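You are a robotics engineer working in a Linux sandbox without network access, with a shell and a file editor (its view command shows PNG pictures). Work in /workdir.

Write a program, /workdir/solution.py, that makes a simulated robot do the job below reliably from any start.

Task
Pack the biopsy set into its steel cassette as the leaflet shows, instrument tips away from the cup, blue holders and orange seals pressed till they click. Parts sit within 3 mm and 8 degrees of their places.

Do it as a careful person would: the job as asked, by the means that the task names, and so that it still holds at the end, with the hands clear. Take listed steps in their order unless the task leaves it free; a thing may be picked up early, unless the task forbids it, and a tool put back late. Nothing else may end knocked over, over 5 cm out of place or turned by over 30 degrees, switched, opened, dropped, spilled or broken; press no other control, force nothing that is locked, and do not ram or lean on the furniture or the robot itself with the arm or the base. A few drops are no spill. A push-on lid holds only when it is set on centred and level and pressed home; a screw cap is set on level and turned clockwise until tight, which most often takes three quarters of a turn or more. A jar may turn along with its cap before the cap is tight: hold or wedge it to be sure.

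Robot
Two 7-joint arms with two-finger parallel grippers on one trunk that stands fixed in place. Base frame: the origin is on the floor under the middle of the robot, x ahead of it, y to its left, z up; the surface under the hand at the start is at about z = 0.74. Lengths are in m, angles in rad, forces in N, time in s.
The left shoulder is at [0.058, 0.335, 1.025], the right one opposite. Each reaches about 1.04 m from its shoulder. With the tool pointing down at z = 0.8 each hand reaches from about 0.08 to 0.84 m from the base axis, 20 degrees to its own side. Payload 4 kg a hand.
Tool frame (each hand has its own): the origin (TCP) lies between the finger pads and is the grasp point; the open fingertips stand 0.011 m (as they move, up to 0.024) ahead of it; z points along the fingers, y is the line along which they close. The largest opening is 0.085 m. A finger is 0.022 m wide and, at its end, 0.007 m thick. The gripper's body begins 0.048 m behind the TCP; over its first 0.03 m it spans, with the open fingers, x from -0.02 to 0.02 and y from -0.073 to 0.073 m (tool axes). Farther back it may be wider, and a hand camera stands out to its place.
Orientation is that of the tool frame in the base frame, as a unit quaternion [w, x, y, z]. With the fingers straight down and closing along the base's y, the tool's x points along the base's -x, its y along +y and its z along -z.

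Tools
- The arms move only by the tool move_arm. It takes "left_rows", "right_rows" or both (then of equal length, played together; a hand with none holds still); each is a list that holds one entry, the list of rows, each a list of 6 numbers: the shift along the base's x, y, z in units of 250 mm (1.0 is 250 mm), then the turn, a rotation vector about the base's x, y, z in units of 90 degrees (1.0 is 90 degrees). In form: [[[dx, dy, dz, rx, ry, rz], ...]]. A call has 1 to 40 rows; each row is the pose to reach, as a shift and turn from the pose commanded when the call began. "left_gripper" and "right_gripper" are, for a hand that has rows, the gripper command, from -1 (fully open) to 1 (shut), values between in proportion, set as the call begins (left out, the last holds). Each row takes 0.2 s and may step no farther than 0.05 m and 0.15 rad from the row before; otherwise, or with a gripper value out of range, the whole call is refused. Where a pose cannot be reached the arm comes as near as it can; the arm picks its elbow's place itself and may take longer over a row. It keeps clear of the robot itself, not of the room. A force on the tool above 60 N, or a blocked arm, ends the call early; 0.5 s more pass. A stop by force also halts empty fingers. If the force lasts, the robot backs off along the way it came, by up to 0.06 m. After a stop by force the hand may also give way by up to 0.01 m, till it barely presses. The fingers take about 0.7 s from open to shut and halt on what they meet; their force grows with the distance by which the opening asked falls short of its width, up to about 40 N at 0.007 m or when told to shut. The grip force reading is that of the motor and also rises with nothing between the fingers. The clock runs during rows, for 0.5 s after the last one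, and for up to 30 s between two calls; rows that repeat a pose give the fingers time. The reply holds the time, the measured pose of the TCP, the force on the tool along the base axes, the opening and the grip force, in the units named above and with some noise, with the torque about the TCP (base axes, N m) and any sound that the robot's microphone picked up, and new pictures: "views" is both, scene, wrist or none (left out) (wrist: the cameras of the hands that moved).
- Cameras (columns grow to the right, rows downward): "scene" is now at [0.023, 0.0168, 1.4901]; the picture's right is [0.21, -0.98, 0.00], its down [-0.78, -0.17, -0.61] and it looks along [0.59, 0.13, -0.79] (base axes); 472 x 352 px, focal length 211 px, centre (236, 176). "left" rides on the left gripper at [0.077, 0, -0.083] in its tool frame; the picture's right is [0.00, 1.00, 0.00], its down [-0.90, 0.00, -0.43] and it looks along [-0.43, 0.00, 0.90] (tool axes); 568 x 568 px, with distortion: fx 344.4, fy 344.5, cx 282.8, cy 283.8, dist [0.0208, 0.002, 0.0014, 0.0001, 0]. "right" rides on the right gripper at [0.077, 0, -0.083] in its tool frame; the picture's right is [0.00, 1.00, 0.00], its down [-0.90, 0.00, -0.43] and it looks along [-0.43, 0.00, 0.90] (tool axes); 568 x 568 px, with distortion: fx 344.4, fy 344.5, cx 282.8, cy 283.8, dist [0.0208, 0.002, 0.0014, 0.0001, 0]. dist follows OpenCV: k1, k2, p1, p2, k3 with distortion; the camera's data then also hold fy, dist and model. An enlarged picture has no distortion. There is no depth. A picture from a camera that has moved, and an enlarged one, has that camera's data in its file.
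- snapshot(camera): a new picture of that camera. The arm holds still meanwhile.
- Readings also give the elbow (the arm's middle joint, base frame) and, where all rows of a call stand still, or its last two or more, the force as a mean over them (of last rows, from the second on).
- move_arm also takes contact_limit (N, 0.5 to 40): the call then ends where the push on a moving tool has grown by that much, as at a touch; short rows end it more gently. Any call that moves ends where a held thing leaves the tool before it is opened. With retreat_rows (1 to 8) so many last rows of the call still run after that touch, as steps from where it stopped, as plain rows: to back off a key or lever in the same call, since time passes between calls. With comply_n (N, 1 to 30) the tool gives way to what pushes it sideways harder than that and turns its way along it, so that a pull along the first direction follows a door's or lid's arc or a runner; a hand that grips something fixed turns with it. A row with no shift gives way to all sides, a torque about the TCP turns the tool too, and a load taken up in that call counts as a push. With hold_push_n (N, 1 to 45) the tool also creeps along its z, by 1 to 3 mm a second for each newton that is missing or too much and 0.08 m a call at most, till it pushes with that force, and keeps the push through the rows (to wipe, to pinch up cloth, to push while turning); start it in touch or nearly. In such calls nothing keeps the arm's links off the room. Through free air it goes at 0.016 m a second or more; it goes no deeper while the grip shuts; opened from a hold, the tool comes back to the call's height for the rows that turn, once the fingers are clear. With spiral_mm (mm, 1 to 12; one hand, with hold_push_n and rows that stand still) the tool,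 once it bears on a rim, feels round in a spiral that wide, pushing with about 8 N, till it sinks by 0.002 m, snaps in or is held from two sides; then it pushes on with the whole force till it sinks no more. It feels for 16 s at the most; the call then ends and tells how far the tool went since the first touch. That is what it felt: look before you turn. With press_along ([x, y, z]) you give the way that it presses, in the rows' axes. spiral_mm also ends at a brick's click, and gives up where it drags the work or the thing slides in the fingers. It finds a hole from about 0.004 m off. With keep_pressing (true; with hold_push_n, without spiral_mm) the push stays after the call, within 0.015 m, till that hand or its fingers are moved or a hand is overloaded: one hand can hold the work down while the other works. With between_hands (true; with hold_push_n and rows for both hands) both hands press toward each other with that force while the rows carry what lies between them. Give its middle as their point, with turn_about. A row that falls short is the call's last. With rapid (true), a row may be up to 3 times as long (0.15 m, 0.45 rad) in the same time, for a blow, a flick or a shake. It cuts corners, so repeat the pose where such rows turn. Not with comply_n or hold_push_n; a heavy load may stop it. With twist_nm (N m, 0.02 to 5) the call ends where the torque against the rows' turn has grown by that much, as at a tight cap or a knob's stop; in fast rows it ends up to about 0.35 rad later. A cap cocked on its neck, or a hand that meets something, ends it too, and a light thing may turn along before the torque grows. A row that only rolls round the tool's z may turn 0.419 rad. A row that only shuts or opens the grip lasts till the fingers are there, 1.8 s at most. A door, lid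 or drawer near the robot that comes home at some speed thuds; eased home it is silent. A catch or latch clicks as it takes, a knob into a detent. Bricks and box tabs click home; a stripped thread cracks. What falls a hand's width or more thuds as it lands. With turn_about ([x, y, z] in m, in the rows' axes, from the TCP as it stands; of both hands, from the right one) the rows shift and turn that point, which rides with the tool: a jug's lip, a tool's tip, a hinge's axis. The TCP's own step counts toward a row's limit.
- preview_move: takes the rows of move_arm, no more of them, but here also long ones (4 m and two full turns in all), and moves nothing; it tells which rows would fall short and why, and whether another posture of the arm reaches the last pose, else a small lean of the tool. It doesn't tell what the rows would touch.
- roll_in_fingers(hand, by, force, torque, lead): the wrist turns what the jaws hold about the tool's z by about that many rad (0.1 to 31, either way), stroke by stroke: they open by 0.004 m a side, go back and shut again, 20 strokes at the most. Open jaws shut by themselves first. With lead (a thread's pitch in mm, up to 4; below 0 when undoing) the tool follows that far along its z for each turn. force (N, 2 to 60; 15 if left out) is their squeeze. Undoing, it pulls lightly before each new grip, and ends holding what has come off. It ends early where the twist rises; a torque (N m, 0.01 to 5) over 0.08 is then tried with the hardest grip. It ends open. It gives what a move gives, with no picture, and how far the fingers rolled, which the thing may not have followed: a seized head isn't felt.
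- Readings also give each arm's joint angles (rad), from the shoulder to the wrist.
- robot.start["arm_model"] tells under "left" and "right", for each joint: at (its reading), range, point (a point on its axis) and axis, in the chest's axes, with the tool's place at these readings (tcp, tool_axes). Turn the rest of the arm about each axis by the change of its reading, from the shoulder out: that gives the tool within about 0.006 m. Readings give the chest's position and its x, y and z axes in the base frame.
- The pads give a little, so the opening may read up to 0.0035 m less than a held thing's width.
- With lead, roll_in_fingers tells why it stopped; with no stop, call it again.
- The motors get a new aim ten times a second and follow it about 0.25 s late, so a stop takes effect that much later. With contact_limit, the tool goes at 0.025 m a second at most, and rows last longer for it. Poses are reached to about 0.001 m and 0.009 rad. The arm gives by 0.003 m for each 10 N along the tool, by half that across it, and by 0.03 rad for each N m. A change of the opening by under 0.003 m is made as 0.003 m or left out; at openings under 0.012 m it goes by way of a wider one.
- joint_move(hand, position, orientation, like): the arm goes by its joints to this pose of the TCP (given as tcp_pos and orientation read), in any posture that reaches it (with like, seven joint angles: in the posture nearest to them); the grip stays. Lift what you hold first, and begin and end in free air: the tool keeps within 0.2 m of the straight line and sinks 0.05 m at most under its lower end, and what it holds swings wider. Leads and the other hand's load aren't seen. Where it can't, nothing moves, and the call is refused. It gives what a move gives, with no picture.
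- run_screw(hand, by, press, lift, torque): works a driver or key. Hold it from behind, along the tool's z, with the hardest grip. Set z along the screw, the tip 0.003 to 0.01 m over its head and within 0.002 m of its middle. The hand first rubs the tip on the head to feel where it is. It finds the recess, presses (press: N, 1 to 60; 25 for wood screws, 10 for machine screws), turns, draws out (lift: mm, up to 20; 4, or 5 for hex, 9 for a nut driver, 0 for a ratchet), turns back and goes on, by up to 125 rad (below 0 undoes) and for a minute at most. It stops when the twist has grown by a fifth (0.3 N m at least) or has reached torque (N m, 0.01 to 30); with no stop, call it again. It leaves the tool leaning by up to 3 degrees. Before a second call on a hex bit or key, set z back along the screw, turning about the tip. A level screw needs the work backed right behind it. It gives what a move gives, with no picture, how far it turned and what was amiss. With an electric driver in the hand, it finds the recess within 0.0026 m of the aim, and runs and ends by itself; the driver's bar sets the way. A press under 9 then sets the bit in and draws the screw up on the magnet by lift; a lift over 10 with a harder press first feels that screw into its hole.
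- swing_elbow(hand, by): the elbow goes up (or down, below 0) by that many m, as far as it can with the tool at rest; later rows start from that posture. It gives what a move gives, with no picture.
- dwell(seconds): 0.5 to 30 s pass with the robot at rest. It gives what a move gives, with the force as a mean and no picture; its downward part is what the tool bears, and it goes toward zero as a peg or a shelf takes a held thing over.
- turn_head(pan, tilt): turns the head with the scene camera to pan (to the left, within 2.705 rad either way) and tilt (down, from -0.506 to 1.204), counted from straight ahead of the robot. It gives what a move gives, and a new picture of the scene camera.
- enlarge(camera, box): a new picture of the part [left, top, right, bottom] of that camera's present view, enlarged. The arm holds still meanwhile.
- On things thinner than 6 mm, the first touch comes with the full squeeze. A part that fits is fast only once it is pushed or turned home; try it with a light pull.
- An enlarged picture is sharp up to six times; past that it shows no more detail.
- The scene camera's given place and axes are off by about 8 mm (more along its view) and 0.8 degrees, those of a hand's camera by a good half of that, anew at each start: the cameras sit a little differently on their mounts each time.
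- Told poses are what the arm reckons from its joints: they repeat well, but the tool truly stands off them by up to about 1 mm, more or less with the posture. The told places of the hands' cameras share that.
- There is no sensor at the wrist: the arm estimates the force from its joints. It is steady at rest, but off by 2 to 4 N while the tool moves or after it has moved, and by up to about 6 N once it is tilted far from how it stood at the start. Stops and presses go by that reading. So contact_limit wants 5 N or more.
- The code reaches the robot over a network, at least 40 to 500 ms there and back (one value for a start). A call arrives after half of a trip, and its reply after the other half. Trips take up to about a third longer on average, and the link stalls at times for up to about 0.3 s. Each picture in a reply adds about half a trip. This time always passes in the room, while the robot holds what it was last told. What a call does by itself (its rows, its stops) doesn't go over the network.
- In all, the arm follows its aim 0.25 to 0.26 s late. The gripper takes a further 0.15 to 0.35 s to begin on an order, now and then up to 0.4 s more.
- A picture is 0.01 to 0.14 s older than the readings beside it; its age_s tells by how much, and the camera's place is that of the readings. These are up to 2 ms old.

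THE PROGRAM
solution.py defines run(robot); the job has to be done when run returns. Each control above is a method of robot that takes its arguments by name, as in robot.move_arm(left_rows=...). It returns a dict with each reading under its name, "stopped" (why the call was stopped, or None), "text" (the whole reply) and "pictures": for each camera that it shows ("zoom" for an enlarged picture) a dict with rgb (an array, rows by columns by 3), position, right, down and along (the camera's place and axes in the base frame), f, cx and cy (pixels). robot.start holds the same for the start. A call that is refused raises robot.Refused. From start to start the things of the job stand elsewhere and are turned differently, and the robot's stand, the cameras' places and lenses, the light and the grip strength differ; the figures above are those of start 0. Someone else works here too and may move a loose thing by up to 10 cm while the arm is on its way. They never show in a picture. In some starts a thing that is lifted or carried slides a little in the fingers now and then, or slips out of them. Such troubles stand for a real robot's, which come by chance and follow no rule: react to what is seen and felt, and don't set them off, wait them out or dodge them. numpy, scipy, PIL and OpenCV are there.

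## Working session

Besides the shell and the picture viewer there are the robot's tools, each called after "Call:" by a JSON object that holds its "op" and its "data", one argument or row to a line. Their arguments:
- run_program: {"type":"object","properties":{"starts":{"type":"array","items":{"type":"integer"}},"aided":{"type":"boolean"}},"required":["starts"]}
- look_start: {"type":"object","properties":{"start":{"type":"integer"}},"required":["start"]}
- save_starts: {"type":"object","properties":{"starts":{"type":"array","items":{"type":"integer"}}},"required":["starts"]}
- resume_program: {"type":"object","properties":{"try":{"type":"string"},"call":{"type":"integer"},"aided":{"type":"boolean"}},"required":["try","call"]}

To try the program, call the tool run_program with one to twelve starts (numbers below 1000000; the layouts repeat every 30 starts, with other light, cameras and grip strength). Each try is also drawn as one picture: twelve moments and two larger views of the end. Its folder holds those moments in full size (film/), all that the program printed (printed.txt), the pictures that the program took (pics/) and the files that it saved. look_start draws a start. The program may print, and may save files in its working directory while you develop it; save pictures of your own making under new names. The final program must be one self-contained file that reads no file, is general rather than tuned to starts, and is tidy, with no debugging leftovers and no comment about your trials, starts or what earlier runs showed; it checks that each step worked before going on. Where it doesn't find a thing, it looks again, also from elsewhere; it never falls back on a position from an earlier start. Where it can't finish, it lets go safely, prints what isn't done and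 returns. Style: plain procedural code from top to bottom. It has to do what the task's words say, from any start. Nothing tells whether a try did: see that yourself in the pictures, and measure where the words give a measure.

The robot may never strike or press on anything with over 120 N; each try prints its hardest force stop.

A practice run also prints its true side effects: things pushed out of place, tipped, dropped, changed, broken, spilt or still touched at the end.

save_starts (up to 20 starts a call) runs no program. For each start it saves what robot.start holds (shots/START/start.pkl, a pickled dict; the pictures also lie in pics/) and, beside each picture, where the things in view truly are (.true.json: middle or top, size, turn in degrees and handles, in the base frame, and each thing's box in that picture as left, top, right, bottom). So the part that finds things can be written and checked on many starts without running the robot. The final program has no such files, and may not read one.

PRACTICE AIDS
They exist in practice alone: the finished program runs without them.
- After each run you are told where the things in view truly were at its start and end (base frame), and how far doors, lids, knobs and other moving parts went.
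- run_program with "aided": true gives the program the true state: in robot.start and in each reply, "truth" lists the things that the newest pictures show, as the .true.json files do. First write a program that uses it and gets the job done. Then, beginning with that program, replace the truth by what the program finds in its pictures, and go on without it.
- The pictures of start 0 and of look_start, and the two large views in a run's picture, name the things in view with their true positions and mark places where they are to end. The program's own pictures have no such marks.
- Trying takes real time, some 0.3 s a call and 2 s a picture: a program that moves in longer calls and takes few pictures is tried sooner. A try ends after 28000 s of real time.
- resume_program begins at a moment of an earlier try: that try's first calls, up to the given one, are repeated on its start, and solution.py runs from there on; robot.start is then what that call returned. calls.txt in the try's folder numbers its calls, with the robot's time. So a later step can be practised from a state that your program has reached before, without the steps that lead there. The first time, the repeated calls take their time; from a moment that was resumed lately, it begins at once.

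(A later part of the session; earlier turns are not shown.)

```bash
cd /workdir && cat lg.sh; grep -v "^ *[0-9.]* *[0-9]*      [lr] " runs/025_start79/log.txt | awk '$1>1100 && $1<1900' | cut -c1-420 | head -120
```

```text
#!/bin/bash
# lg.sh run [from-pattern] : compact log
f=/workdir/runs/$1/log.txt
sed -e 's/, /,/g' -e 's/  */ /g' $f | sed -n "/${2:-.}/,\$p" | cut -c1-${3:-260}
1100.8   140 on top -0.1 load 26
1100.8   140 PRESSED ON TOP black bush -0.1 True
1106.6   141     photo 108 right
1110.8   141     photo 109 right
1110.8   141     cassette 48 48 [-0.27, -0.37, -0.07, 0.02]
1110.8   141     cassette 45 45 [0.48, 0.51, 0.03, -0.02]
1110.8   141 CHECK black bush 0.82 [0.7, 0.1, -0.5] [-0.2, 0.5, -0.1] TRUE est-true [0.8, -0.7, -1.2] yaw -76.0 tilt 1 (est 0.5)
1110.8   141 STEP pink bush
1116.9   141     photo 110 right
1121.0   141     photo 111 right
1121.0   142 examine pink bush 0.74/0 0.74/1 [755.6, -392.0, 738.8] [0.2, -0.4, 0.2] TRUE est-true [0.5, -1.1, -0.7] yaw 130.0 tilt 0 (est 0.4)
1121.0   142 settled [755.4, -392.1, 739.7] [-0.0, 0.0, 0.3] TRUE est-true [0.4, -1.1, 0.2] yaw 130.0 tilt 0 (est 0.0)
1121.0   142 stock pink bush 2.00 [755, -392, 762]; cup 0.95 [736, -342, 752]; seal 0.94 [646, -335, 749]; seal 0.92 [423, -321, 747]; lid 0.79 [503, -1, 766]; vial 0.72 [385, 84, 765]
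1121.0   143 plan pink bush 0.09 14 | take right g12 0.0 [752, -392, 780, 0, -8, 0] | seat right g12 0.0 [663, -88, 796, 1, -8, 15]
1127.1   143     photo 112 right
1127.1   143 last look pink bush 0.89 0.92 [0.3, -0.2, -0.1] [-0.0, 0.2, 0.1] TRUE est-true [0.7, -1.3, 0.2] yaw 130.0 tilt 0 (est 0.2)
1136.6   143 INJECT drop 2 17 [755.7, -392.3, 814.6] [-0.0, 0.2, 0.2]
1139.5   143 LOST pink bush
1139.5   143 TROUBLE pink bush it slipped out of the fingers
1142.9   143     photo 113 right
1147.1   143     photo 114 right
1147.1   146 examine pink bush 0.49/0 0.74/1 [741.7, -344.5, 744.5] [-8.9, -31.8, -0.7] TRUE est-true [1.0, -1.3, -1.4] yaw 102.0 tilt 33 (est 33.1)
1147.1   146 settled [741.7, -344.5, 744.5] [-8.9, -31.8, -0.7] TRUE est-true [1.0, -1.3, -1.4] yaw 102.0 tilt 33 (est 33.1)
1147.1   147 stock pink bush 2.00 [730, -341, 763]; seal 0.96 [646, -335, 749]; seal 0.92 [423, -321, 747]; lid 0.79 [503, -1, 766]; vial 0.72 [385, 84, 765]
1147.1   147 plan pink bush 0.40 10 | take right g12 0.3 [722, -341, 780, -32, -9, 132] | seat right g12 0.0 [663, -88, 796, 1, -8, 15]
1158.6   147     photo 115 right
1158.6   147 last look pink bush 0.68 0.78 [0.7, -0.0, 0.0] [-0.0, -0.0, 0.0] TRUE est-true [1.8, -1.4, -1.3] yaw 102.0 tilt 33 (est 33.1)
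1169.0   147 TROUBLE pink bush the fingers missed it
1177.1   147     photo 116 right
1181.4   147     photo 117 right
1181.4   147 examine pink bush 0.80/0 0.80/1 [742.1, -344.0, 744.9] [-10.6, -33.3, -1.8] TRUE est-true [0.2, -1.4, -1.2] yaw 111.0 tilt 35 (est 34.9)
1181.4   147 settled [742.1, -344.0, 744.9] [-10.6, -33.3, -1.8] TRUE est-true [0.2, -1.4, -1.2] yaw 111.0 tilt 35 (est 34.9)
1181.4   148 stock pink bush 2.00 [730, -340, 763]; seal 0.92 [423, -321, 747]; seal 0.91 [646, -335, 749]; lid 0.79 [503, -1, 766]; vial 0.72 [385, 84, 765]
1181.4   148 plan pink bush 0.48 15 | take right g13 0.3 [724, -341, 781, -26, -11, 133] | seat right g13 0.2 [660, -87, 796, 0, -16, 0]
1189.8   148     photo 118 right
1189.8   148 last look pink bush 0.80 0.86 [0.5, 0.4, 0.0] [0.0, -0.0, 0.3] TRUE est-true [0.8, -1.0, -1.2] yaw 111.0 tilt 35 (est 34.9)
1200.3   148 TROUBLE pink bush the fingers missed it
1208.4   148     photo 119 right
1212.6   148     photo 120 right
1212.6   149 examine pink bush 0.79/0 0.79/1 [742.4, -344.2, 744.6] [-12.4, -33.7, -2.2] TRUE est-true [0.5, -1.1, -1.6] yaw 111.0 tilt 36 (est 35.9)
1212.6   149 settled [742.4, -344.2, 744.6] [-12.4, -33.7, -2.2] TRUE est-true [0.5, -1.1, -1.6] yaw 111.0 tilt 36 (est 35.9)
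1212.6   149 stock pink bush 2.00 [730, -339, 763]; seal 0.94 [646, -335, 749]; seal 0.92 [423, -321, 747]; lid 0.79 [503, -1, 766]; vial 0.72 [385, 84, 765]
1212.6   149 plan pink bush 1.06 17 | take right g11 0.8 [720, -336, 778, -36, -17, 85] | seat right g11 0.2 [666, -87, 796, 0, 0, 30]
1219.6   149     photo 121 right
1219.6   149 last look pink bush 0.72 0.67 [0.2, -0.6, 0.0] [-0.0, -0.1, -0.1] TRUE est-true [0.7, -1.8, -1.6] yaw 111.0 tilt 36 (est 36.0)
1229.7   149 TROUBLE pink bush the fingers missed it
1235.5   150     photo 122 right
1239.8   150     photo 123 right
1239.8   153 examine pink bush 0.45/0 0.66/1 [749.6, -346.5, 746.2] [-80.5, 18.9, 148.3] TRUE est-true [-0.0, -1.5, -1.1] yaw 98.0 tilt 59 (est 58.1)
1239.8   153 settled [749.6, -346.5, 746.2] [-80.5, 18.9, 148.3] TRUE est-true [-0.0, -1.5, -1.1] yaw 98.0 tilt 59 (est 58.1)
1239.8   153 stock pink bush 2.00 [732, -340, 758]; seal 0.93 [646, -335, 749]; seal 0.92 [423, -321, 747]; lid 0.79 [503, -1, 766]; vial 0.72 [385, 84, 765]
1239.8   153 plan pink bush 1.33 27 | take right g14 0.4 [724, -334, 774, -47, 31, 170] | seat right g14 0.9 [657, -87, 795, 0, -24, 0]
1253.3   153     photo 124 right
1253.3   153 last look pink bush 0.36 0.28 [1.1, 0.0, 0.1] [-0.0, -0.0, 0.3] TRUE est-true [1.1, -1.5, -1.0] yaw 98.0 tilt 59 (est 58.1)
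1263.5   153 TROUBLE pink bush the fingers missed it
1272.9   154     photo 125 right
1277.1   154     photo 126 right
1277.1   154 examine pink bush 0.73/0 0.73/1 [750.5, -345.7, 746.1] [-82.6, 17.3, 148.7] TRUE est-true [0.6, -1.0, -1.5] yaw 100.0 tilt 59 (est 59.0)
1277.1   154 settled [750.5, -345.7, 746.1] [-82.6, 17.3, 148.7] TRUE est-true [0.6, -1.0, -1.5] yaw 100.0 tilt 59 (est 59.0)
1277.1   154 stock pink bush 2.00 [732, -340, 758]; seal 0.92 [423, -321, 747]; seal 0.86 [646, -335, 749]; lid 0.79 [503, -1, 766]; vial 0.72 [385, 84, 765]
1277.1   155 plan pink bush 1.98 34 | take right g15 0.5 [726, -333, 776, -37, 30, 172] | seat right g15 1.4 [654, -87, 795, 0, -32, 0]
1287.8   155     photo 127 right
1287.8   155 last look pink bush 0.45 0.33 [0.8, 0.2, 0.0] [-0.0, -0.0, 0.1] TRUE est-true [1.4, -0.8, -1.4] yaw 100.0 tilt 59 (est 59.0)
1294.9   155 TROUBLE pink bush the fingers missed it
1294.9   155 FAILED pink bush: the fingers missed it
1306.8   155 STEP vial
1312.1   155     photo 128 left
1316.4   155     photo 129 left
1316.4   155 examine vial 0.70/0 0.70/1 [385.1, 83.5, 739.5] [-0.7, 0.4, 0.8] TRUE est-true [-0.8, -0.3, -0.5] yaw 76.0 tilt 0 (est 0.8)
1316.4   155 settled [385.3, 83.8, 739.7] [-0.0, -0.0, 0.8] TRUE est-true [-0.7, -0.2, -0.3] yaw 76.0 tilt 0 (est 0.0)
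1316.4   156 stock vial 2.00 [385, 84, 766]; seal 0.92 [423, -321, 747]; seal 0.86 [646, -335, 749]; lid 0.79 [503, -1, 766]
1316.4   156 plan vial 0.09 4 | take right g12 0.0 [383, 81, 784, 3, -8, 46] | seat right g12 0.0 [643, -52, 796, 2, -8, 30]
1329.7   156     photo 130 right
1329.7   156 last look vial 0.80 0.85 [1.8, -0.0, -0.0] [-0.1, 0.0, -0.0] TRUE est-true [1.0, -0.2, -0.3] yaw 76.0 tilt 0 (est 0.1)
1347.7   156     photo 131 right
1347.7   156 in hand vial 0.85 [0.3, 0.1, 1.2] [-0.1, -1.7, -0.0] TRUE est-true [1.3, -1.0, -0.8] yaw 60.0 tilt 0 (est 1.9)
1349.8   156     photo 132 right
1349.8   156     cassette 76 73 [-0.01, -0.39, -0.36, -0.01]
1355.3   156     hop 0 [-0.0, -0.2, -0.6] [0.0, 0.0, 0.1]
1355.3   156 HOPS 0
1355.3   156 INSERTED vial -0.6 clicks 0
1364.2   156     photo 133 right
1368.5   156     photo 134 right
1368.5   157     cassette 58 55 [-0.28, -0.01, 0.19, 0.01]
1368.5   157     cassette 63 61 [0.13, 0.33, 0.03, 0.01]
1368.5   157 CHECK vial 0.77 [0.4, 0.4, -1.1] [-0.1, -0.2, -0.1] TRUE est-true [0.6, -0.5, -1.4] yaw 60.0 tilt 0 (est 0.2)
1368.5   157 STEP cup
1380.2   157     photo 135 left
1385.1   157     photo 136 left
1390.3   157     photo 137 left
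1395.0   157     photo 138 left
1395.0   159 stock seal 0.92 [423, -321, 747]; seal 0.86 [646, -335, 749]; lid 0.79 [503, -1, 766]; cup 0.57 [689, 47, 771]
1395.0   159 stock seal 0.92 [423, -321, 747]; seal 0.86 [646, -335, 749]; lid 0.79 [503, -1, 766]; cup 0.57 [689, 47, 771]
1395.0   160 stock seal 0.92 [423, -321, 747]; seal 0.86 [646, -335, 749]; lid 0.79 [503, -1, 766]; cup 0.47 [401, 215, 758]
1395.0   163 stock seal 0.92 [423, -321, 747]; seal 0.86 [646, -335, 749]; lid 0.78 [502, 0, 768]; cup 0.47 [401, 123, 758]
1411.2   163     photo 139 right
1416.2   163     photo 140 right
1421.5   163     photo 141 right
1426.5   163     photo 142 right
1426.5   165 stock seal 0.92 [423, -321, 747]; seal 0.86 [646, -335, 749]; lid 0.78 [502, 0, 768]; cup 0.47 [401, 123, 758]
1426.5   166 stock seal 0.94 [646, -335, 749]; seal 0.92 [423, -321, 747]; lid 0.78 [502, 0, 768]; cup 0.47 [401, 123, 758]
1426.5   167 stock seal 0.92 [646, -335, 749]; seal 0.91 [423, -321, 747]; lid 0.78 [502, 0, 768]; cup 0.47 [401, 123, 758]
1426.5   170 stock seal 0.92 [646, -335, 749]; seal 0.90 [423, -321, 747]; lid 0.79 [503, -1, 766]; cup 0.52 [402, -197, 758]
1437.8   170     photo 143 right
1442.0   170     photo 144 right
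1442.0   176 examine cup 0.16/0 0.26/1 [388.9, -232.9, 793.0] [-27.8, 93.3, -25.3] TRUE est-true [-335.2, 108.0, 37.5] yaw -16.0 tilt 0 (est 96.2)
1442.0   176 stock seal 0.92 [646, -335, 749]; seal 0.87 [423, -321, 747]; lid 0.79 [503, -1, 766]
1452.5   176     photo 145 right
1452.5   178 stock seal 0.92 [646, -335, 749]; seal 0.91 [423, -321, 747]; lid 0.79 [503, -1, 766]; cup 0.41 [385, -203, 758]
1458.2   178     photo 146 right
1462.2   178     photo 147 right
1462.2   183 examine cup 0.32/0 0.32/1 [387.7, -206.7, 757.9] [-0.0, 91.3, 0.0] TRUE est-true [-336.2, 134.3, 3.5] yaw -16.0 tilt 0 (est 91.3)
1462.2   183 stock seal 0.92 [646, -335, 749]; seal 0.91 [423, -321, 747]; lid 0.79 [503, -1, 766]
1477.9   183     photo 148 left
1483.0   183     photo 149 left
1488.2   183     photo 150 left
1493.2   183     photo 151 left
1493.2   186 stock seal 0.92 [646, -335, 749]; seal 0.91 [423, -321, 747]; lid 0.79 [503, -1, 766]; cup 0.62 [719, -34, 771]
1493.2   187 stock seal 0.92 [646, -335, 749]; seal 0.91 [423, -321, 747]; lid 0.79 [503, -1, 766]; cup 0.49 [770, 145, 758]
1493.2   189 stock seal 0.92 [646, -335, 749]; seal 0.91 [423, -321, 747]; lid 0.79 [503, -1, 766]; cup 0.49 [770, 145, 758]
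```

```bash
cd /workdir && grep "stock" runs/025_start79/log.txt | sed -E 's/^( *[0-9.]+).*(cup [^;]*).*/\1 \2/' | cut -c1-100 | head -50; cat d1.py; cat vv.py; cat dev.py
```

```text
 153.8 cup 0.87 [736, -342, 752]
 193.2 cup 0.87 [736, -342, 752]
 251.9 cup 0.87 [736, -342, 752]
 339.2 cup 0.87 [736, -342, 752]
 356.6 cup 0.87 [736, -342, 752]
 367.3 cup 0.87 [736, -342, 752]
 378.6 cup 0.87 [736, -342, 752]
 414.1 cup 0.87 [736, -342, 752]
 426.2 cup 0.87 [736, -342, 752]
 529.5 cup 0.87 [736, -342, 752]
 578.3 cup 0.87 [736, -342, 752]
 654.0 cup 0.87 [736, -342, 752]
 731.5 cup 0.87 [736, -342, 752]
 802.7 cup 0.87 [736, -342, 752]
 848.3 cup 0.87 [736, -342, 752]
 862.9 cup 0.87 [736, -342, 752]
 926.8 cup 0.87 [736, -342, 752]
1023.4 cup 0.87 [736, -342, 752]
1121.0 cup 0.95 [736, -342, 752]
1147.1   147 stock pink bush 2.00 [730, -341, 763]; seal 0.96 [646, -335, 749]; seal 0.92 [423, -321
1181.4   148 stock pink bush 2.00 [730, -340, 763]; seal 0.92 [423, -321, 747]; seal 0.91 [646, -335
1212.6   149 stock pink bush 2.00 [730, -339, 763]; seal 0.94 [646, -335, 749]; seal 0.92 [423, -321
1239.8   153 stock pink bush 2.00 [732, -340, 758]; seal 0.93 [646, -335, 749]; seal 0.92 [423, -321
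1277.1   154 stock pink bush 2.00 [732, -340, 758]; seal 0.92 [423, -321, 747]; seal 0.86 [646, -335
1316.4   156 stock vial 2.00 [385, 84, 766]; seal 0.92 [423, -321, 747]; seal 0.86 [646, -335, 749];
1395.0 cup 0.57 [689, 47, 771]
1395.0 cup 0.57 [689, 47, 771]
1395.0 cup 0.47 [401, 215, 758]
1395.0 cup 0.47 [401, 123, 758]
1426.5 cup 0.47 [401, 123, 758]
1426.5 cup 0.47 [401, 123, 758]
1426.5 cup 0.47 [401, 123, 758]
1426.5 cup 0.52 [402, -197, 758]
1442.0   176 stock seal 0.92 [646, -335, 749]; seal 0.87 [423, -321, 747]; lid 0.79 [503, -1, 766]
1452.5 cup 0.41 [385, -203, 758]
1462.2   183 stock seal 0.92 [646, -335, 749]; seal 0.91 [423, -321, 747]; lid 0.79 [503, -1, 766]
1493.2 cup 0.62 [719, -34, 771]
1493.2 cup 0.49 [770, 145, 758]
1493.2 cup 0.49 [770, 145, 758]
1493.2 cup 0.49 [770, 145, 758]
1529.4 cup 0.54 [770, 145, 758]
1529.4 cup 0.54 [770, 145, 758]
1529.4 cup 0.54 [770, 145, 758]
1529.4 cup 0.54 [770, 145, 758]
1553.9   209 stock seal 0.94 [647, -335, 748]; seal 0.94 [423, -321, 747]; lid 0.89 [503, -1, 766]
1564.7 cup 0.49 [719, 25, 769]
1575.4 cup 0.35 [692, -67, 766]
1600.2   229 stock seal 0.94 [647, -335, 748]; seal 0.94 [423, -321, 747]; lid 0.89 [503, -1, 766]
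1634.3 cup 0.39 [679, 303, 757]
1634.3 cup 0.66 [683, 653, 756]
from dev import *
R,name=sys.argv[1],sys.argv[2]
st=lv(R,26)['state']
for n in map(int,sys.argv[3:]):
    v=lv(R,n); state.update(st); state['truth']=v['state']['truth']
    ts=[t for t in state['truth'] if t['name']==TRUE[name]]
    print('view',n,[ (t['centre'],t['tilt'],project(v,np.array(t['centre'])).round().tolist()) for t in ts])
    print(' spots',coloured_spots(v,name).round().tolist())
    solids=obstacles(fixtures())
    for pose in guess_poses(v,name,False)[:8]:
        f=fit_loose([v],name,pose)
        print('  ',brief(pose),possible(name,pose,solids),'%.2f'%f['quality'],'col %.2f'%colour_match(v,name,f['pose']),brief(f['pose']),possible(name,f['pose'],solids),versus(name,f['pose'])[13:40])
from dev import *
# vv.py cols size run:n ...
cols=int(sys.argv[1]);sz=int(sys.argv[2]);ims=[]
for k in sys.argv[3:]:
    run,n=k.split(':'); run=glob.glob('runs/'+run.replace('_','_start'))[0][5:]
    a=np.clip(lv(run,int(n))['rgb']*1.15,0,255).astype(np.uint8)[:,:,::-1]
    a=cv2.resize(a,(sz,sz),interpolation=cv2.INTER_AREA); cv2.putText(a,k,(3,14),0,0.5,(0,255,255),2); ims.append(a)
while len(ims)%cols: ims.append(np.zeros((sz,sz,3),np.uint8))
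cv2.imwrite('m.png',np.vstack([np.hstack(ims[i:i+cols]) for i in range(0,len(ims),cols)]))
import glob, pickle, sys, numpy as np
np.set_printoptions(precision=2,suppress=True,linewidth=170)
src="".join(open(f).read() for f in sorted(glob.glob('/workdir/src/[a-s]_*.py')))
open('/tmp/lib_all.py','w').write(src)
exec(compile(src,'/tmp/lib_all.py','exec'))
def note(*w): print(*[str(x)[:260] for x in w])
def lv(run,n):
    v=pickle.load(open('/workdir/runs/%s/v%03d.pkl'%(run,n),'rb'))
    v['rgb']=(v['rgb']*v['balance']).astype(np.float32)
    return v
def gridrect(v,plane,half,pixel,step=10,gain=1.3):
    im=np.clip(rectify(v,v['rgb'].astype(np.float32),plane,half,pixel)*gain,0,255).astype(np.uint8)[:,:,::-1].copy()
    h,w=im.shape[:2]
    for k in range(-300,300):
        u=int(round(w//2+k*MM/pixel)); t=int(round(h//2+k*MM/pixel))
        if 0<=u<w:
            cv2.line(im,(u,0),(u,10 if k%5==0 else 4),(0,0,255),1)
            if k%step==0: cv2.putText(im,str(k),(u+2,22),0,0.4,(0,0,255),1); im[::4,u]=(0,0,255)
        if 0<=t<h:
            cv2.line(im,(0,t),(10 if k%5==0 else 4,t),(0,0,255),1)
            if k%step==0: cv2.putText(im,str(k),(12,t-2),0,0.4,(0,0,255),1); im[t,::4]=(0,0,255)
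    return im
def stack(ims,out='m.png'):
    w=max(i.shape[1] for i in ims)
    cv2.imwrite(out,np.vstack([np.pad(i,((0,4),(0,w-i.shape[1]),(0,0))) for i in ims]))
def row(ims):
    h=max(i.shape[0] for i in ims)
    return np.hstack([np.pad(i,((0,h-i.shape[0]),(0,4),(0,0))) for i in ims])
```

```bash
cd /workdir && python3 vv.py 3 480 025_79:113 025_79:114 025_79:115 025_79:126 025_79:140 025_79:139; python3 d1.py 025_start79 cup 139 140 | head -40
```

```text
view 139 [([0.738, -0.341, 0.754], 0, [545.0, 394.0])]
 spots [[314.0, 502.0], [366.0, 516.0], [114.0, 458.0], [230.0, 314.0], [58.0, 252.0], [136.0, 286.0], [106.0, 370.0], [454.0, 484.0], [42.0, 302.0], [402.0, 306.0], [338.0, 200.0], [66.0, 166.0], [102.0, 170.0], [528.0, 518.0]]
   [720.5, 11.3, 751.7] [0.0, 0.0, 0.0] True 0.35 col 0.45 [721.0, 11.1, 751.5] [0.1, 0.5, -0.0] True  [-16.9, 352.1, 11.5] yaw -
   [698.7, 11.3, 751.7] [0.0, 0.0, 0.0] True 0.30 col 0.31 [697.4, 11.4, 750.9] [-0.0, 2.4, 0.2] True  [-40.0, 352.4, 10.9] yaw -
   [617.9, -256.0, 747.7] [0.0, 0.0, 0.0] True 0.23 col 0.58 [617.4, -254.2, 748.1] [-0.1, 0.3, -0.1] True  [-120.5, 86.8, 8.1] yaw -1
   [733.0, -102.7, 751.7] [0.0, 0.0, 0.0] False 0.34 col 0.66 [734.8, -101.5, 751.7] [1.9, -0.1, -0.4] False  [-3.2, 239.1, 11.7] yaw -1
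   [616.9, -193.5, 747.7] [0.0, 0.0, 0.0] True 0.26 col 0.56 [616.5, -193.8, 747.8] [-0.2, 0.3, 0.1] True  [-121.4, 147.3, 7.8] yaw -
   [722.2, -48.1, 751.7] [0.0, 0.0, 0.0] True 0.25 col 0.92 [723.0, -48.3, 752.5] [-0.4, 0.3, -0.2] False  [-14.9, 292.8, 12.5] yaw -
view 140 [([0.738, -0.341, 0.754], 0, [207.0, 317.0])]
 spots [[50.0, 504.0], [110.0, 496.0], [184.0, 462.0], [56.0, 290.0], [172.0, 380.0], [36.0, 200.0], [252.0, 450.0], [260.0, 42.0], [208.0, 48.0], [248.0, 352.0]]
   [611.3, -200.8, 747.7] [0.0, 0.0, 0.0] True 0.27 col 0.70 [611.2, -202.3, 747.6] [-0.1, 1.3, -0.2] True  [-126.5, 138.7, 7.6] yaw -
   [610.8, -267.0, 747.7] [0.0, 0.0, 0.0] True 0.25 col 0.63 [610.7, -266.2, 748.3] [1.1, -1.4, -0.2] True  [-127.6, 74.6, 8.3] yaw -1
```

View /workdir/m.png

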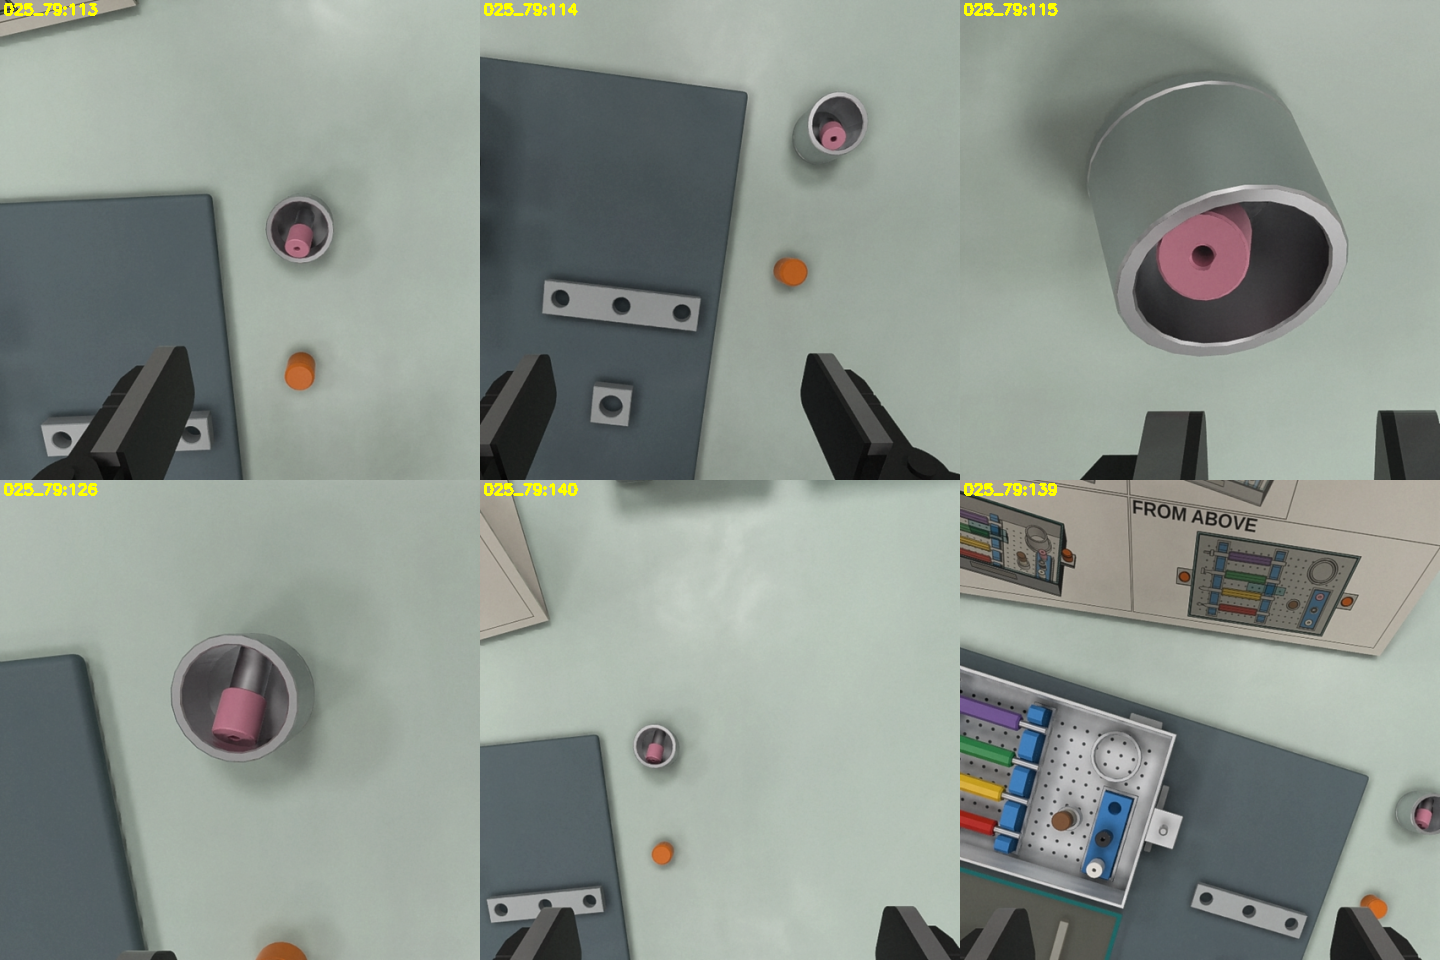

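```bash
cd /workdir && grep -v "^ *[0-9.]* *[0-9]*      [lr] " runs/025_start76/log.txt | awk '$1>780 && $1<1200' | grep -v " hop " | cut -c1-330 | head -40; echo; grep -v "^ *[0-9.]* *[0-9]*      [lr] " runs/025_start77/log.txt | awk '$1>595 && $1<850' | grep -v " hop " | cut -c1-330 | head -40
```

```text
 783.4   149     photo 86 right
 783.4   149     cassette 64 61 [0.18, 0.26, 0.24, 0.01]
 783.4   149     cassette 81 76 [-0.14, -0.07, -0.1, -0.03]
 783.4   149 CHECK yellow obturator 0.75 [-0.2, -0.3, -0.1] [-0.1, -0.7, 0.0] TRUE est-true [-0.1, 0.3, 0.5] yaw -90.0 tilt 45 (est 90.1)
 783.4   149 STEP red probe
 793.4   149     photo 87 left
 796.8   149     photo 88 left
 796.8   150 examine red probe 0.64/0 0.64/1 [510.4, 254.5, 765.6] [-0.7, 89.7, -0.8] TRUE est-true [-0.1, -0.5, 0.6] yaw 180.0 tilt 15 (est 89.7)
 796.8   150 settled [510.4, 254.5, 765.4] [-0.7, 90.0, -0.8] TRUE est-true [-0.1, -0.5, 0.4] yaw 180.0 tilt 15 (est 90.0)
 796.8   152 stock red probe 2.00 [510, 255, 765]; seal 0.90 [803, -298, 749]; white bush 0.82 [610, -174, 769]; cup 0.81 [528, -308, 753]; lid 0.81 [502, 51, 768]; seal 0.80 [804, -201, 749]; pink bush 0.75 [396, -223, 762]; black bush 0.74 [610, -215, 769]; vial 0.72 [600, -276, 766]
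 796.8   153 plan red probe 0.84 44 | take right g17 0.1 [507, 250, 785, 14, -8, -1] | seat right g17 0.8 [620, 83, 790, 6, -6, 90]
 812.1   153     photo 89 right
 812.1   153 last look red probe 0.74 0.52 [-0.7, 0.4, -0.0] [-0.0, -0.0, -0.0] TRUE est-true [-0.8, -0.1, 0.3] yaw 180.0 tilt 15 (est 90.0)
 822.3   153 INJECT slide [0.0, 0.0, -9.2] [0.0, 0.0, 0.0]
 828.6   153     photo 90 right
 828.6   153 in hand red probe 0.50 [-0.2, 0.2, 0.4] [0.0, -0.2, -0.2] TRUE est-true [-0.1, -0.5, 11.5] yaw -90.0 tilt 23 (est 90.2)
 830.3   153     photo 91 right
 830.3   153     cassette 47 46 [0.15, -0.37, -0.02, -0.01]
 909.3   154 TROUBLE red probe it does not go in
 909.3   155 TROUBLE red probe no grip reaches it
 909.3   155 plan red probe 1.20 5 | seat right g17 1.2 [620, 83, 781, 7, -7, 90]
 914.5   155     photo 92 right
 914.5   155 in hand red probe 0.49 [0.1, 0.1, 0.1] [0.0, -0.7, -0.1] TRUE est-true [0.3, -1.1, 10.3] yaw -90.0 tilt 22 (est 90.9)
 916.3   155     photo 93 right
 916.3   155     cassette 48 45 [0.08, 1.1, -0.14, -0.09]
 990.5   156 TROUBLE red probe it does not go in
 990.5   157 TROUBLE red probe no grip reaches it
 990.5   157 plan red probe 1.15 4 | seat right g17 1.2 [620, 84, 781, 7, -7, 90]
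 995.8   157     photo 94 right
 995.8   157 in hand red probe 0.48 [0.3, -0.2, 0.5] [0.0, -0.9, 0.0] TRUE est-true [0.0, -0.5, 9.8] yaw -90.0 tilt 23 (est 91.1)
 997.5   157     photo 95 right
 997.5   157     cassette 48 46 [-0.12, 0.79, -0.08, -0.19]
1076.2   158 TROUBLE red probe it does not go in
1076.2   158 TROUBLE red probe no grip reaches it
1076.2   158 FAILED red probe: no grip reaches it
1090.0   159 STEP white bush
1095.1   160     photo 96 right
1098.7   160     photo 97 right
1098.7   162 examine white bush 0.78/0 0.78/1 [610.9, -173.6, 748.2] [0.8, -0.2, -0.7] TRUE est-true [-0.2, 0.2, 0.7] yaw -90.0 tilt 0 (est 0.8)
1098.7   162 settled [610.8, -174.0, 748.4] [-0.0, -0.0, -0.7] TRUE est-true [-0.2, -0.0, 1.0] yaw -90.0 tilt 0 (est 0.0)

 596.4   102     photo 63 right
 596.4   102     cassette 76 76 [-0.22, -0.04, 0.03, -0.04]
 596.4   102     cassette 73 73 [0.07, -0.04, -0.52, 0.03]
 596.4   102 CHECK purple gauge 0.76 [0.5, -0.6, -0.9] [0.6, 0.8, -0.0] TRUE est-true [-0.8, -0.5, -0.4] yaw -90.0 tilt 5 (est 89.4)
 596.4   102 STEP green tamper
 607.2   102     photo 64 left
 610.8   102     photo 65 left
 610.8   103 examine green tamper 0.64/0 0.64/1 [460.3, 169.4, 764.4] [-2.0, 89.8, -2.2] TRUE est-true [-0.2, -0.6, -0.5] yaw 180.0 tilt 15 (est 89.8)
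 610.8   103 settled [459.9, 169.1, 765.5] [-2.0, 90.0, -2.2] TRUE est-true [-0.6, -0.9, 0.5] yaw 180.0 tilt 15 (est 90.0)
 610.8   106 stock green tamper 2.00 [460, 169, 766]; pink bush 0.95 [641, -170, 769]; seal 0.92 [714, -304, 750]; seal 0.90 [392, -335, 749]; vial 0.87 [348, -206, 769]; white bush 0.86 [583, -230, 770]; cup 0.83 [522, -379, 754]; lid 0.80 [452, -1, 768]; yellow obturator 0.77 [460, 272, 763]; black bush 0.73 [559, -265, 770]; 
 610.8   107 plan green tamper 0.17 4 | take right g17 0.1 [457, 165, 786, 12, -8, -1] | seat right g17 0.1 [625, 32, 789, -6, -18, 90]
 625.8   107     photo 66 right
 625.8   107 last look green tamper 0.72 0.27 [-0.2, 0.1, -0.1] [-0.0, -0.0, -0.0] TRUE est-true [-0.8, -0.8, 0.5] yaw 180.0 tilt 15 (est 90.0)
 632.8   107 INJECT slide [0.0, 0.0, -8.8] [0.0, 0.0, 0.0]
 639.1   107     photo 67 right
 639.1   107 in hand green tamper 0.49 [0.2, 0.4, 0.7] [-0.0, -2.2, 0.2] TRUE est-true [-2.4, -1.6, 9.8] yaw -90.0 tilt 38 (est 92.2)
 640.8   107     photo 68 right
 640.8   107     cassette 62 61 [0.33, 0.15, 0.45, -0.03]
 719.6   107 TROUBLE green tamper it does not go in
 719.6   108 TROUBLE green tamper no grip reaches it
 719.6   109 plan green tamper 0.77 3 | seat right g17 0.8 [631, 33, 782, 8, -8, 90]
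 724.9   109     photo 69 right
 724.9   109 in hand green tamper 0.50 [0.6, -0.0, 1.2] [0.0, -1.7, -0.1] TRUE est-true [0.3, -1.5, 7.9] yaw -90.0 tilt 23 (est 92.0)
 726.6   109     photo 70 right
 726.6   109     cassette 58 56 [1.77, -0.07, 0.23, 0.04]
 805.3   109 TROUBLE green tamper it does not go in
 805.3   110 TROUBLE green tamper no grip reaches it
 805.3   111 plan green tamper 0.76 3 | seat right g17 0.8 [632, 32, 783, 9, -9, 90]
 810.5   111     photo 71 right
 810.5   111 in hand green tamper 0.55 [0.5, 0.0, 0.9] [0.0, -1.0, -0.1] TRUE est-true [0.2, -1.2, 5.1] yaw -90.0 tilt 22 (est 91.2)
 812.2   111     photo 72 right
 812.2   111     cassette 54 54 [-0.38, 0.45, 0.18, 0.11]
 819.9   111 HOPS 0
 819.9   111 INSERTED green tamper 3.5 clicks 0
 829.0   111     photo 73 right
 832.7   111     photo 74 right
 832.7   111     cassette 84 83 [-0.54, -0.31, -0.47, 0.02]
 832.7   111     cassette 83 80 [0.13, 0.21, -0.37, -0.0]
 832.7   111 CHECK green tamper 0.82 [0.7, 1.3, -0.6] [0.3, -0.8, 0.0] TRUE est-true [-0.4, -1.1, -0.1] yaw -90.0 tilt 15 (est 89.7)
 832.7   111 STEP yellow obturator
```

```bash
cd /workdir && grep -v "^ *[0-9.]* *[0-9]*      [lr] " runs/025_start92/log.txt | awk '$1>1255' | grep -v " hop [1-9]" | cut -c1-330 | head -70; cat ex1.py
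```

```text
1256.2   157     photo 148 right
1256.2   157     cassette 80 77 [-0.04, -0.07, -0.15, 0.0]
1256.2   157     cassette 57 57 [0.09, -0.01, -0.29, 0.03]
1256.2   158 CHECK lid 0.82 [-0.2, -0.5, -0.0] [-0.1, 0.0, -0.0] TRUE est-true [-0.0, -0.7, -0.2] yaw -90.0 tilt 0 (est 0.1)
1256.2   158 STEP seal
1261.8   158     photo 149 right
1265.0   158     photo 150 right
1265.0   158 examine seal 0.85/0 0.85/1 [464.6, -330.9, 739.7] [-0.2, 0.1, -4.9] TRUE est-true [-0.4, -0.9, 0.2] yaw 138.0 tilt 0 (est 0.2)
1265.0   158 settled [464.6, -330.8, 740.1] [-0.0, 0.0, -4.9] TRUE est-true [-0.4, -0.8, 0.6] yaw 138.0 tilt 0 (est 0.0)
1265.0   158 stock seal 2.00 [465, -331, 751]; seal 0.84 [397, -73, 748]
1265.0   159 plan seal 0.30 3 | take left g14 0.1 [461, -322, 770, -14, -21, -64] | seat left g14 0.2 [659, 187, 820, -9, -23, -45]
1277.0   159     photo 151 left
1277.0   159 last look seal 0.93 0.77 [0.0, 1.4, -0.1] [0.0, 0.0, 0.3] TRUE est-true [-0.4, 0.6, 0.5] yaw 138.0 tilt 0 (est 0.0)
1289.9   159 INJECT drop 7 23 [516.2, -195.3, 800.2] [1.4, 2.9, -63.7]
1293.2   159 LOST seal
1293.2   159 TROUBLE seal it slipped out of the fingers
1303.6   159     photo 152 right
1306.8   159     photo 153 right
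1306.8   160 examine seal 0.91/0 0.91/1 [539.7, -131.4, 749.1] [-0.2, -0.1, 0.7] TRUE est-true [-0.3, -0.3, 1.5] yaw -156.0 tilt 180 (est 0.2)
1306.8   160 settled [539.8, -131.4, 748.3] [-0.0, 0.0, 0.8] TRUE est-true [-0.2, -0.4, 0.8] yaw -156.0 tilt 180 (est 0.0)
1306.8   160 stock seal 2.00 [540, -131, 759]; seal 0.84 [397, -73, 748]
1306.8   160 plan seal 0.05 6 | take left g13 0.0 [535, -127, 777, -6, -15, -44] | seat left g13 0.0 [661, 184, 819, -6, -15, -45]
1318.9   160     photo 154 left
1318.9   160 last look seal 0.97 0.87 [-0.9, 1.5, 0.1] [-0.1, -0.0, -0.2] TRUE est-true [-1.1, 1.1, 0.9] yaw -156.0 tilt 180 (est 0.1)
1330.3   160     photo 155 left
1330.3   160 in hand seal 0.78 [-0.3, 0.2, 0.5] [-0.2, 0.6, -0.1] TRUE est-true [-1.7, 0.5, -0.0] yaw -157.0 tilt 180 (est 0.7)
1331.7   160     photo 156 left
1331.7   160     cassette 33 33 [-0.55, 0.56, 0.46, 0.04]
1335.8   160     hop 0 [0.9, -0.2, 10.9] [-0.2, -0.4, -0.1]
1395.7   160 TROUBLE seal it does not go in
1395.7   161 plan seal 0.01 1 | place left g13 0.0 [461, -157, 778, -6, -15, -45]
1401.1   161     photo 157 left
1401.1   161 in hand seal 0.74 [-0.4, -0.2, -0.4] [-0.0, 0.8, -0.0] TRUE est-true [-1.3, 0.9, -0.0] yaw -157.0 tilt 180 (est 1.0)
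1422.4   161     photo 158 right
1425.8   161     photo 159 right
1425.8   162 examine seal 0.91/0 0.91/1 [466.1, -162.7, 749.5] [-0.3, -0.0, -43.8] TRUE est-true [0.1, -0.7, 2.0] yaw -157.0 tilt 180 (est 0.3)
1425.8   162 settled [466.1, -162.4, 748.2] [-0.0, 0.0, -43.8] TRUE est-true [0.1, -0.4, 0.7] yaw -157.0 tilt 180 (est 0.0)
1425.8   162 stock seal 2.00 [466, -162, 759]; seal 0.84 [397, -73, 748]
1425.8   162 plan seal 0.06 7 | take left g13 0.0 [461, -158, 777, -6, -15, -44] | seat left g13 0.0 [661, 185, 820, -6, -15, -45]
1437.7   162     photo 160 left
1437.7   162 last look seal 0.96 0.90 [-0.8, 0.8, 0.2] [-0.1, -0.0, -0.3] TRUE est-true [-0.8, 0.4, 0.9] yaw -157.0 tilt 180 (est 0.1)
1452.3   162     photo 161 left
1452.3   162 in hand seal 0.77 [-0.2, 0.1, -0.1] [0.1, 0.2, 0.0] TRUE est-true [-1.1, 0.6, 0.6] yaw -158.0 tilt 180 (est 0.2)
1453.8   162     photo 162 left
1453.8   162     cassette 28 28 [0.47, -0.31, 0.55, -0.06]
1460.2   162     hop 0 [0.3, 0.1, 11.3] [-0.1, -0.5, 0.0]
1520.1   162 TROUBLE seal it does not go in
1520.1   163 plan seal 0.02 1 | place left g13 0.0 [460, -157, 777, -6, -15, -45]
1525.4   163     photo 163 left
1525.4   163 in hand seal 0.73 [-0.5, 0.3, -0.2] [-0.1, 0.0, -0.1] TRUE est-true [-1.1, 0.6, -0.5] yaw -158.0 tilt 179 (est 0.3)
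1547.4   163     photo 164 right
1550.6   163     photo 165 right
1550.6   164 examine seal 0.93/0 0.93/1 [465.7, -162.3, 749.4] [-0.3, -0.2, -45.8] TRUE est-true [-0.3, -0.2, 1.9] yaw -157.0 tilt 180 (est 0.4)
1550.6   164 settled [465.7, -162.5, 748.2] [-0.0, 0.0, -45.6] TRUE est-true [-0.3, -0.5, 0.7] yaw -157.0 tilt 180 (est 0.0)
1550.6   164 stock seal 2.00 [466, -163, 759]; seal 0.84 [397, -73, 748]
1550.6   164 plan seal 0.06 6 | take left g13 0.0 [461, -158, 777, -6, -15, -45] | seat left g13 0.0 [661, 185, 821, -6, -15, -45]
1562.3   164     photo 166 left
1562.3   164 last look seal 0.96 0.87 [-0.7, 1.5, 0.1] [-0.1, -0.0, -0.3] TRUE est-true [-1.0, 1.0, 0.9] yaw -157.0 tilt 180 (est 0.1)
1577.6   164     photo 167 left
1577.6   164 in hand seal 0.75 [-0.3, 0.0, -0.0] [-0.1, 0.4, -0.0] TRUE est-true [-1.3, 0.4, 0.4] yaw -157.0 tilt 180 (est 0.5)
1579.0   164     photo 168 left
1579.0   164     cassette 30 30 [-0.02, -0.22, 0.02, -0.04]
1585.4   165     hop 0 [0.7, 0.1, 11.0] [-0.1, -0.5, 0.1]
1645.5   165 TROUBLE seal it does not go in
1645.5   165 plan seal 0.06 10 | place left g13 0.1 [460, -157, 777, -6, -15, -45]
1650.7   165     photo 169 left
1650.7   165 in hand seal 0.74 [-0.5, 0.0, -0.0] [-0.1, 0.6, -0.0] TRUE est-true [-0.9, 1.2, -0.1] yaw -157.0 tilt 180 (est 0.9)
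1672.2   165     photo 170 right
1675.4   165     photo 171 right
1675.4   166 examine seal 0.94/0 0.94/1 [466.8, -162.9, 749.6] [-0.1, 0.1, 0.7] TRUE est-true [-0.2, -0.9, 2.1] yaw -157.0 tilt 180 (est 0.1)
from dev import *
# replays examine() on saved views: ex1.py run n name
R,n,name=sys.argv[1],int(sys.argv[2]),sys.argv[3]
views=[lv(R,k) for k in (n,n+1)]; state.update(views[1]['state'])
import dev; dev.look_twice=lambda *a: views
part=max((p for p in state['loose'] if p['name']==name),key=lambda p:p['quality'])
p=examine(part)
if p:
    goal=state['cassette']@[s for s in steps_left() if s[0]==name][0][1]
    print('in place',in_place(p,goal,SEATED))
    try: plan(name,goal,p)
    except Trouble as e: print(e)
```

```bash
cd /workdir && python3 vv.py 3 480 025_92:149 025_92:150 025_92:151 025_92:152 025_92:153 025_92:154
```

```text
(no output)
```

View /workdir/m.png

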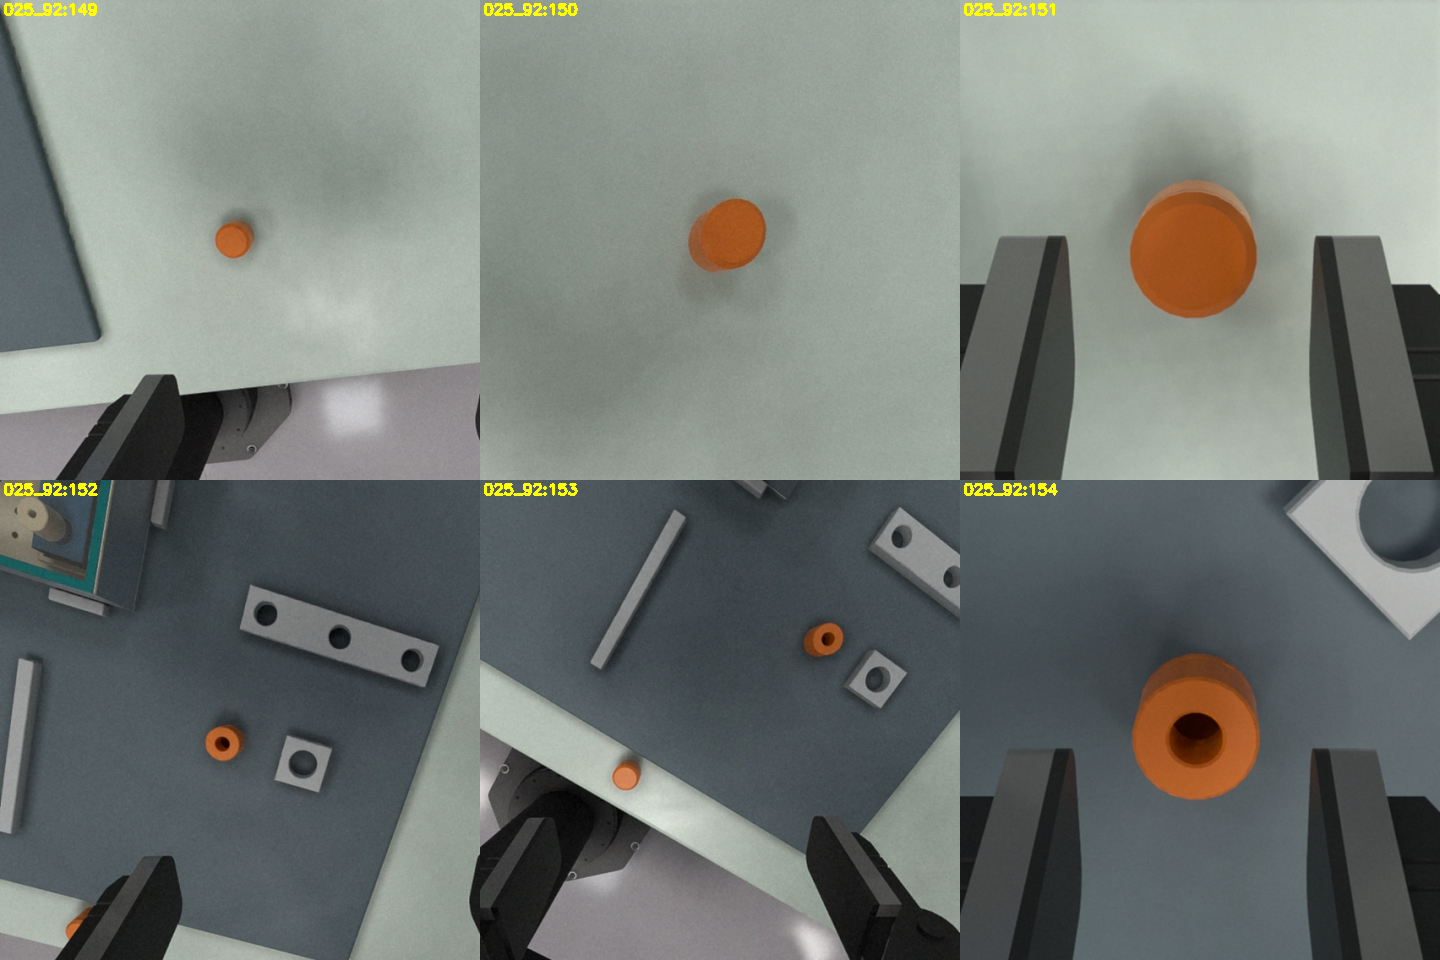

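```bash
cd /workdir && f(){ grep -v "^ *[0-9.]* *[0-9]*      [lr] " runs/025_start$1/log.txt | awk -v a=$2 '$1>a' | grep -v " hop [1-9]" | grep -v stock | cut -c1-230 | head -$3; echo; }; f 75 1140 22; f 78 850 30; f 94 1195 24
```

```text
1141.0   132     photo 105 right
1141.0   132 last look black bush 0.83 0.54 [0.0, 0.0, -0.1] [0.0, 0.1, 0.1] TRUE est-true [-0.1, -0.4, 0.9] yaw -149.0 tilt 0 (est 0.1)
1155.8   132 INJECT drop 5 12 [656.4, -165.0, 808.6] [0.0, 1.2, 15.0]
1158.9   132 LOST black bush
1158.9   132 TROUBLE black bush it slipped out of the fingers
1162.2   132     photo 106 right
1166.6   132     photo 107 right
1166.6   138 examine black bush 0.57/0 0.57/1 [648.4, -144.6, 750.7] [-119.2, 0.8, 133.5] TRUE est-true [0.0, -1.3, -1.7] yaw 92.0 tilt 90 (est 83.5)
1166.6   138 settled [647.9, -143.6, 753.7] [-122.3, 0.4, 131.1] TRUE est-true [-0.6, -0.4, 0.8] yaw 92.0 tilt 90 (est 86.0)
1178.3   139     photo 108 right
1182.6   139     photo 109 right
1182.6   145 examine black bush 0.58/0 0.58/1 [648.7, -143.7, 751.6] [-121.0, -1.4, 132.7] TRUE est-true [0.2, -0.8, -1.1] yaw 92.0 tilt 90 (est 84.7)
1182.6   145 settled [649.1, -143.2, 753.8] [122.4, 2.6, -131.3] TRUE est-true [0.6, -0.5, 0.8] yaw 92.0 tilt 90 (est 86.0)
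1182.6   147 TROUBLE black bush no grip reaches it
1201.0   147     photo 110 left
1206.1   147     photo 111 left
1211.4   147     photo 112 left
1216.3   147     photo 113 left
1231.3   152     photo 114 right
1236.5   152     photo 115 right
1241.8   152     photo 116 right
1246.7   152     photo 117 right

 852.8   125 LOST red probe
 852.8   125 TROUBLE red probe it slipped out of the fingers
 860.4   125     photo 95 left
 864.0   125     photo 96 left
 864.0   130 examine red probe 0.07/0 0.56/1 [631.9, 216.1, 768.2] [6.6, 72.1, 38.5] TRUE est-true [0.7, -0.9, -0.3] yaw -163.0 tilt 27 (est 70.8)
 864.0   130 settled [631.9, 216.1, 768.2] [6.6, 72.1, 38.5] TRUE est-true [0.7, -0.9, -0.3] yaw -163.0 tilt 27 (est 70.8)
 864.0   132 plan red probe 1.32 59 | take left g7 0.4 [629, 231, 784, 15, -67, -165] | seat left g7 0.9 [721, 91, 790, -13, -13, -89]
 884.5   132     photo 97 left
 884.5   132 last look red probe 0.70 0.74 [-0.2, -0.4, -0.1] [-0.0, -0.0, 0.0] TRUE est-true [0.5, -1.3, -0.4] yaw -163.0 tilt 27 (est 70.8)
 893.5   132 TROUBLE red probe the fingers missed it
 905.9   132     photo 98 left
 910.3   133     photo 99 left
 915.0   133     photo 100 left
 919.4   133     photo 101 left
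 937.3   141     photo 102 right
 941.8   141     photo 103 right
 946.5   141     photo 104 right
 950.9   141     photo 105 right
 971.4   150     photo 106 left
 975.9   150     photo 107 left
 980.7   150     photo 108 left
 985.1   150     photo 109 left
1008.2   162     photo 110 right
1013.0   162     photo 111 right
1017.8   162     photo 112 right
1022.4   162     photo 113 right
1044.1   173     photo 114 left
1048.5   173     photo 115 left
1053.1   173     photo 116 left
1057.5   174     photo 117 left

1203.5   127 INJECT drop 6 16 [820.2, -184.0, 799.5] [0.1, 0.7, 1.7]
1206.3   127 LOST cup
1206.3   127 TROUBLE cup it slipped out of the fingers
1209.9   127     photo 132 right
1213.5   127     photo 133 right
1213.5   135 examine cup 0.44/0 0.45/1 [755.4, -19.3, 745.8] [26.3, 10.0, -2.1] TRUE est-true [-85.3, 145.5, 0.2] yaw 75.0 tilt 90 (est 28.2)
1213.5   135 settled [755.4, -19.3, 748.8] [26.3, 10.0, -2.1] TRUE est-true [-85.3, 145.5, 3.2] yaw 75.0 tilt 90 (est 28.2)
1225.6   136     photo 134 right
1229.2   136     photo 135 right
1229.2   141 examine cup 0.37/0 0.40/1 [760.9, -41.7, 818.2] [72.1, 72.7, -67.5] TRUE est-true [-82.1, 115.3, 59.1] yaw 75.0 tilt 90 (est 94.2)
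1239.0   142     photo 136 right
1244.8   143     photo 137 right
1248.3   143     photo 138 right
1248.3   149 examine cup 0.25/0 0.35/1 [644.3, -203.1, 769.7] [28.4, 91.3, 26.2] TRUE est-true [-184.7, -32.1, 10.6] yaw 75.0 tilt 90 (est 94.5)
1264.1   149     photo 139 left
1268.6   149     photo 140 left
1273.2   149     photo 141 left
1277.3   150     photo 142 left
1292.9   156     photo 143 right
1297.2   156     photo 144 right
1301.7   156     photo 145 right
1306.0   156     photo 146 right
1316.7   162     photo 147 right
1320.2   162     photo 148 right
```

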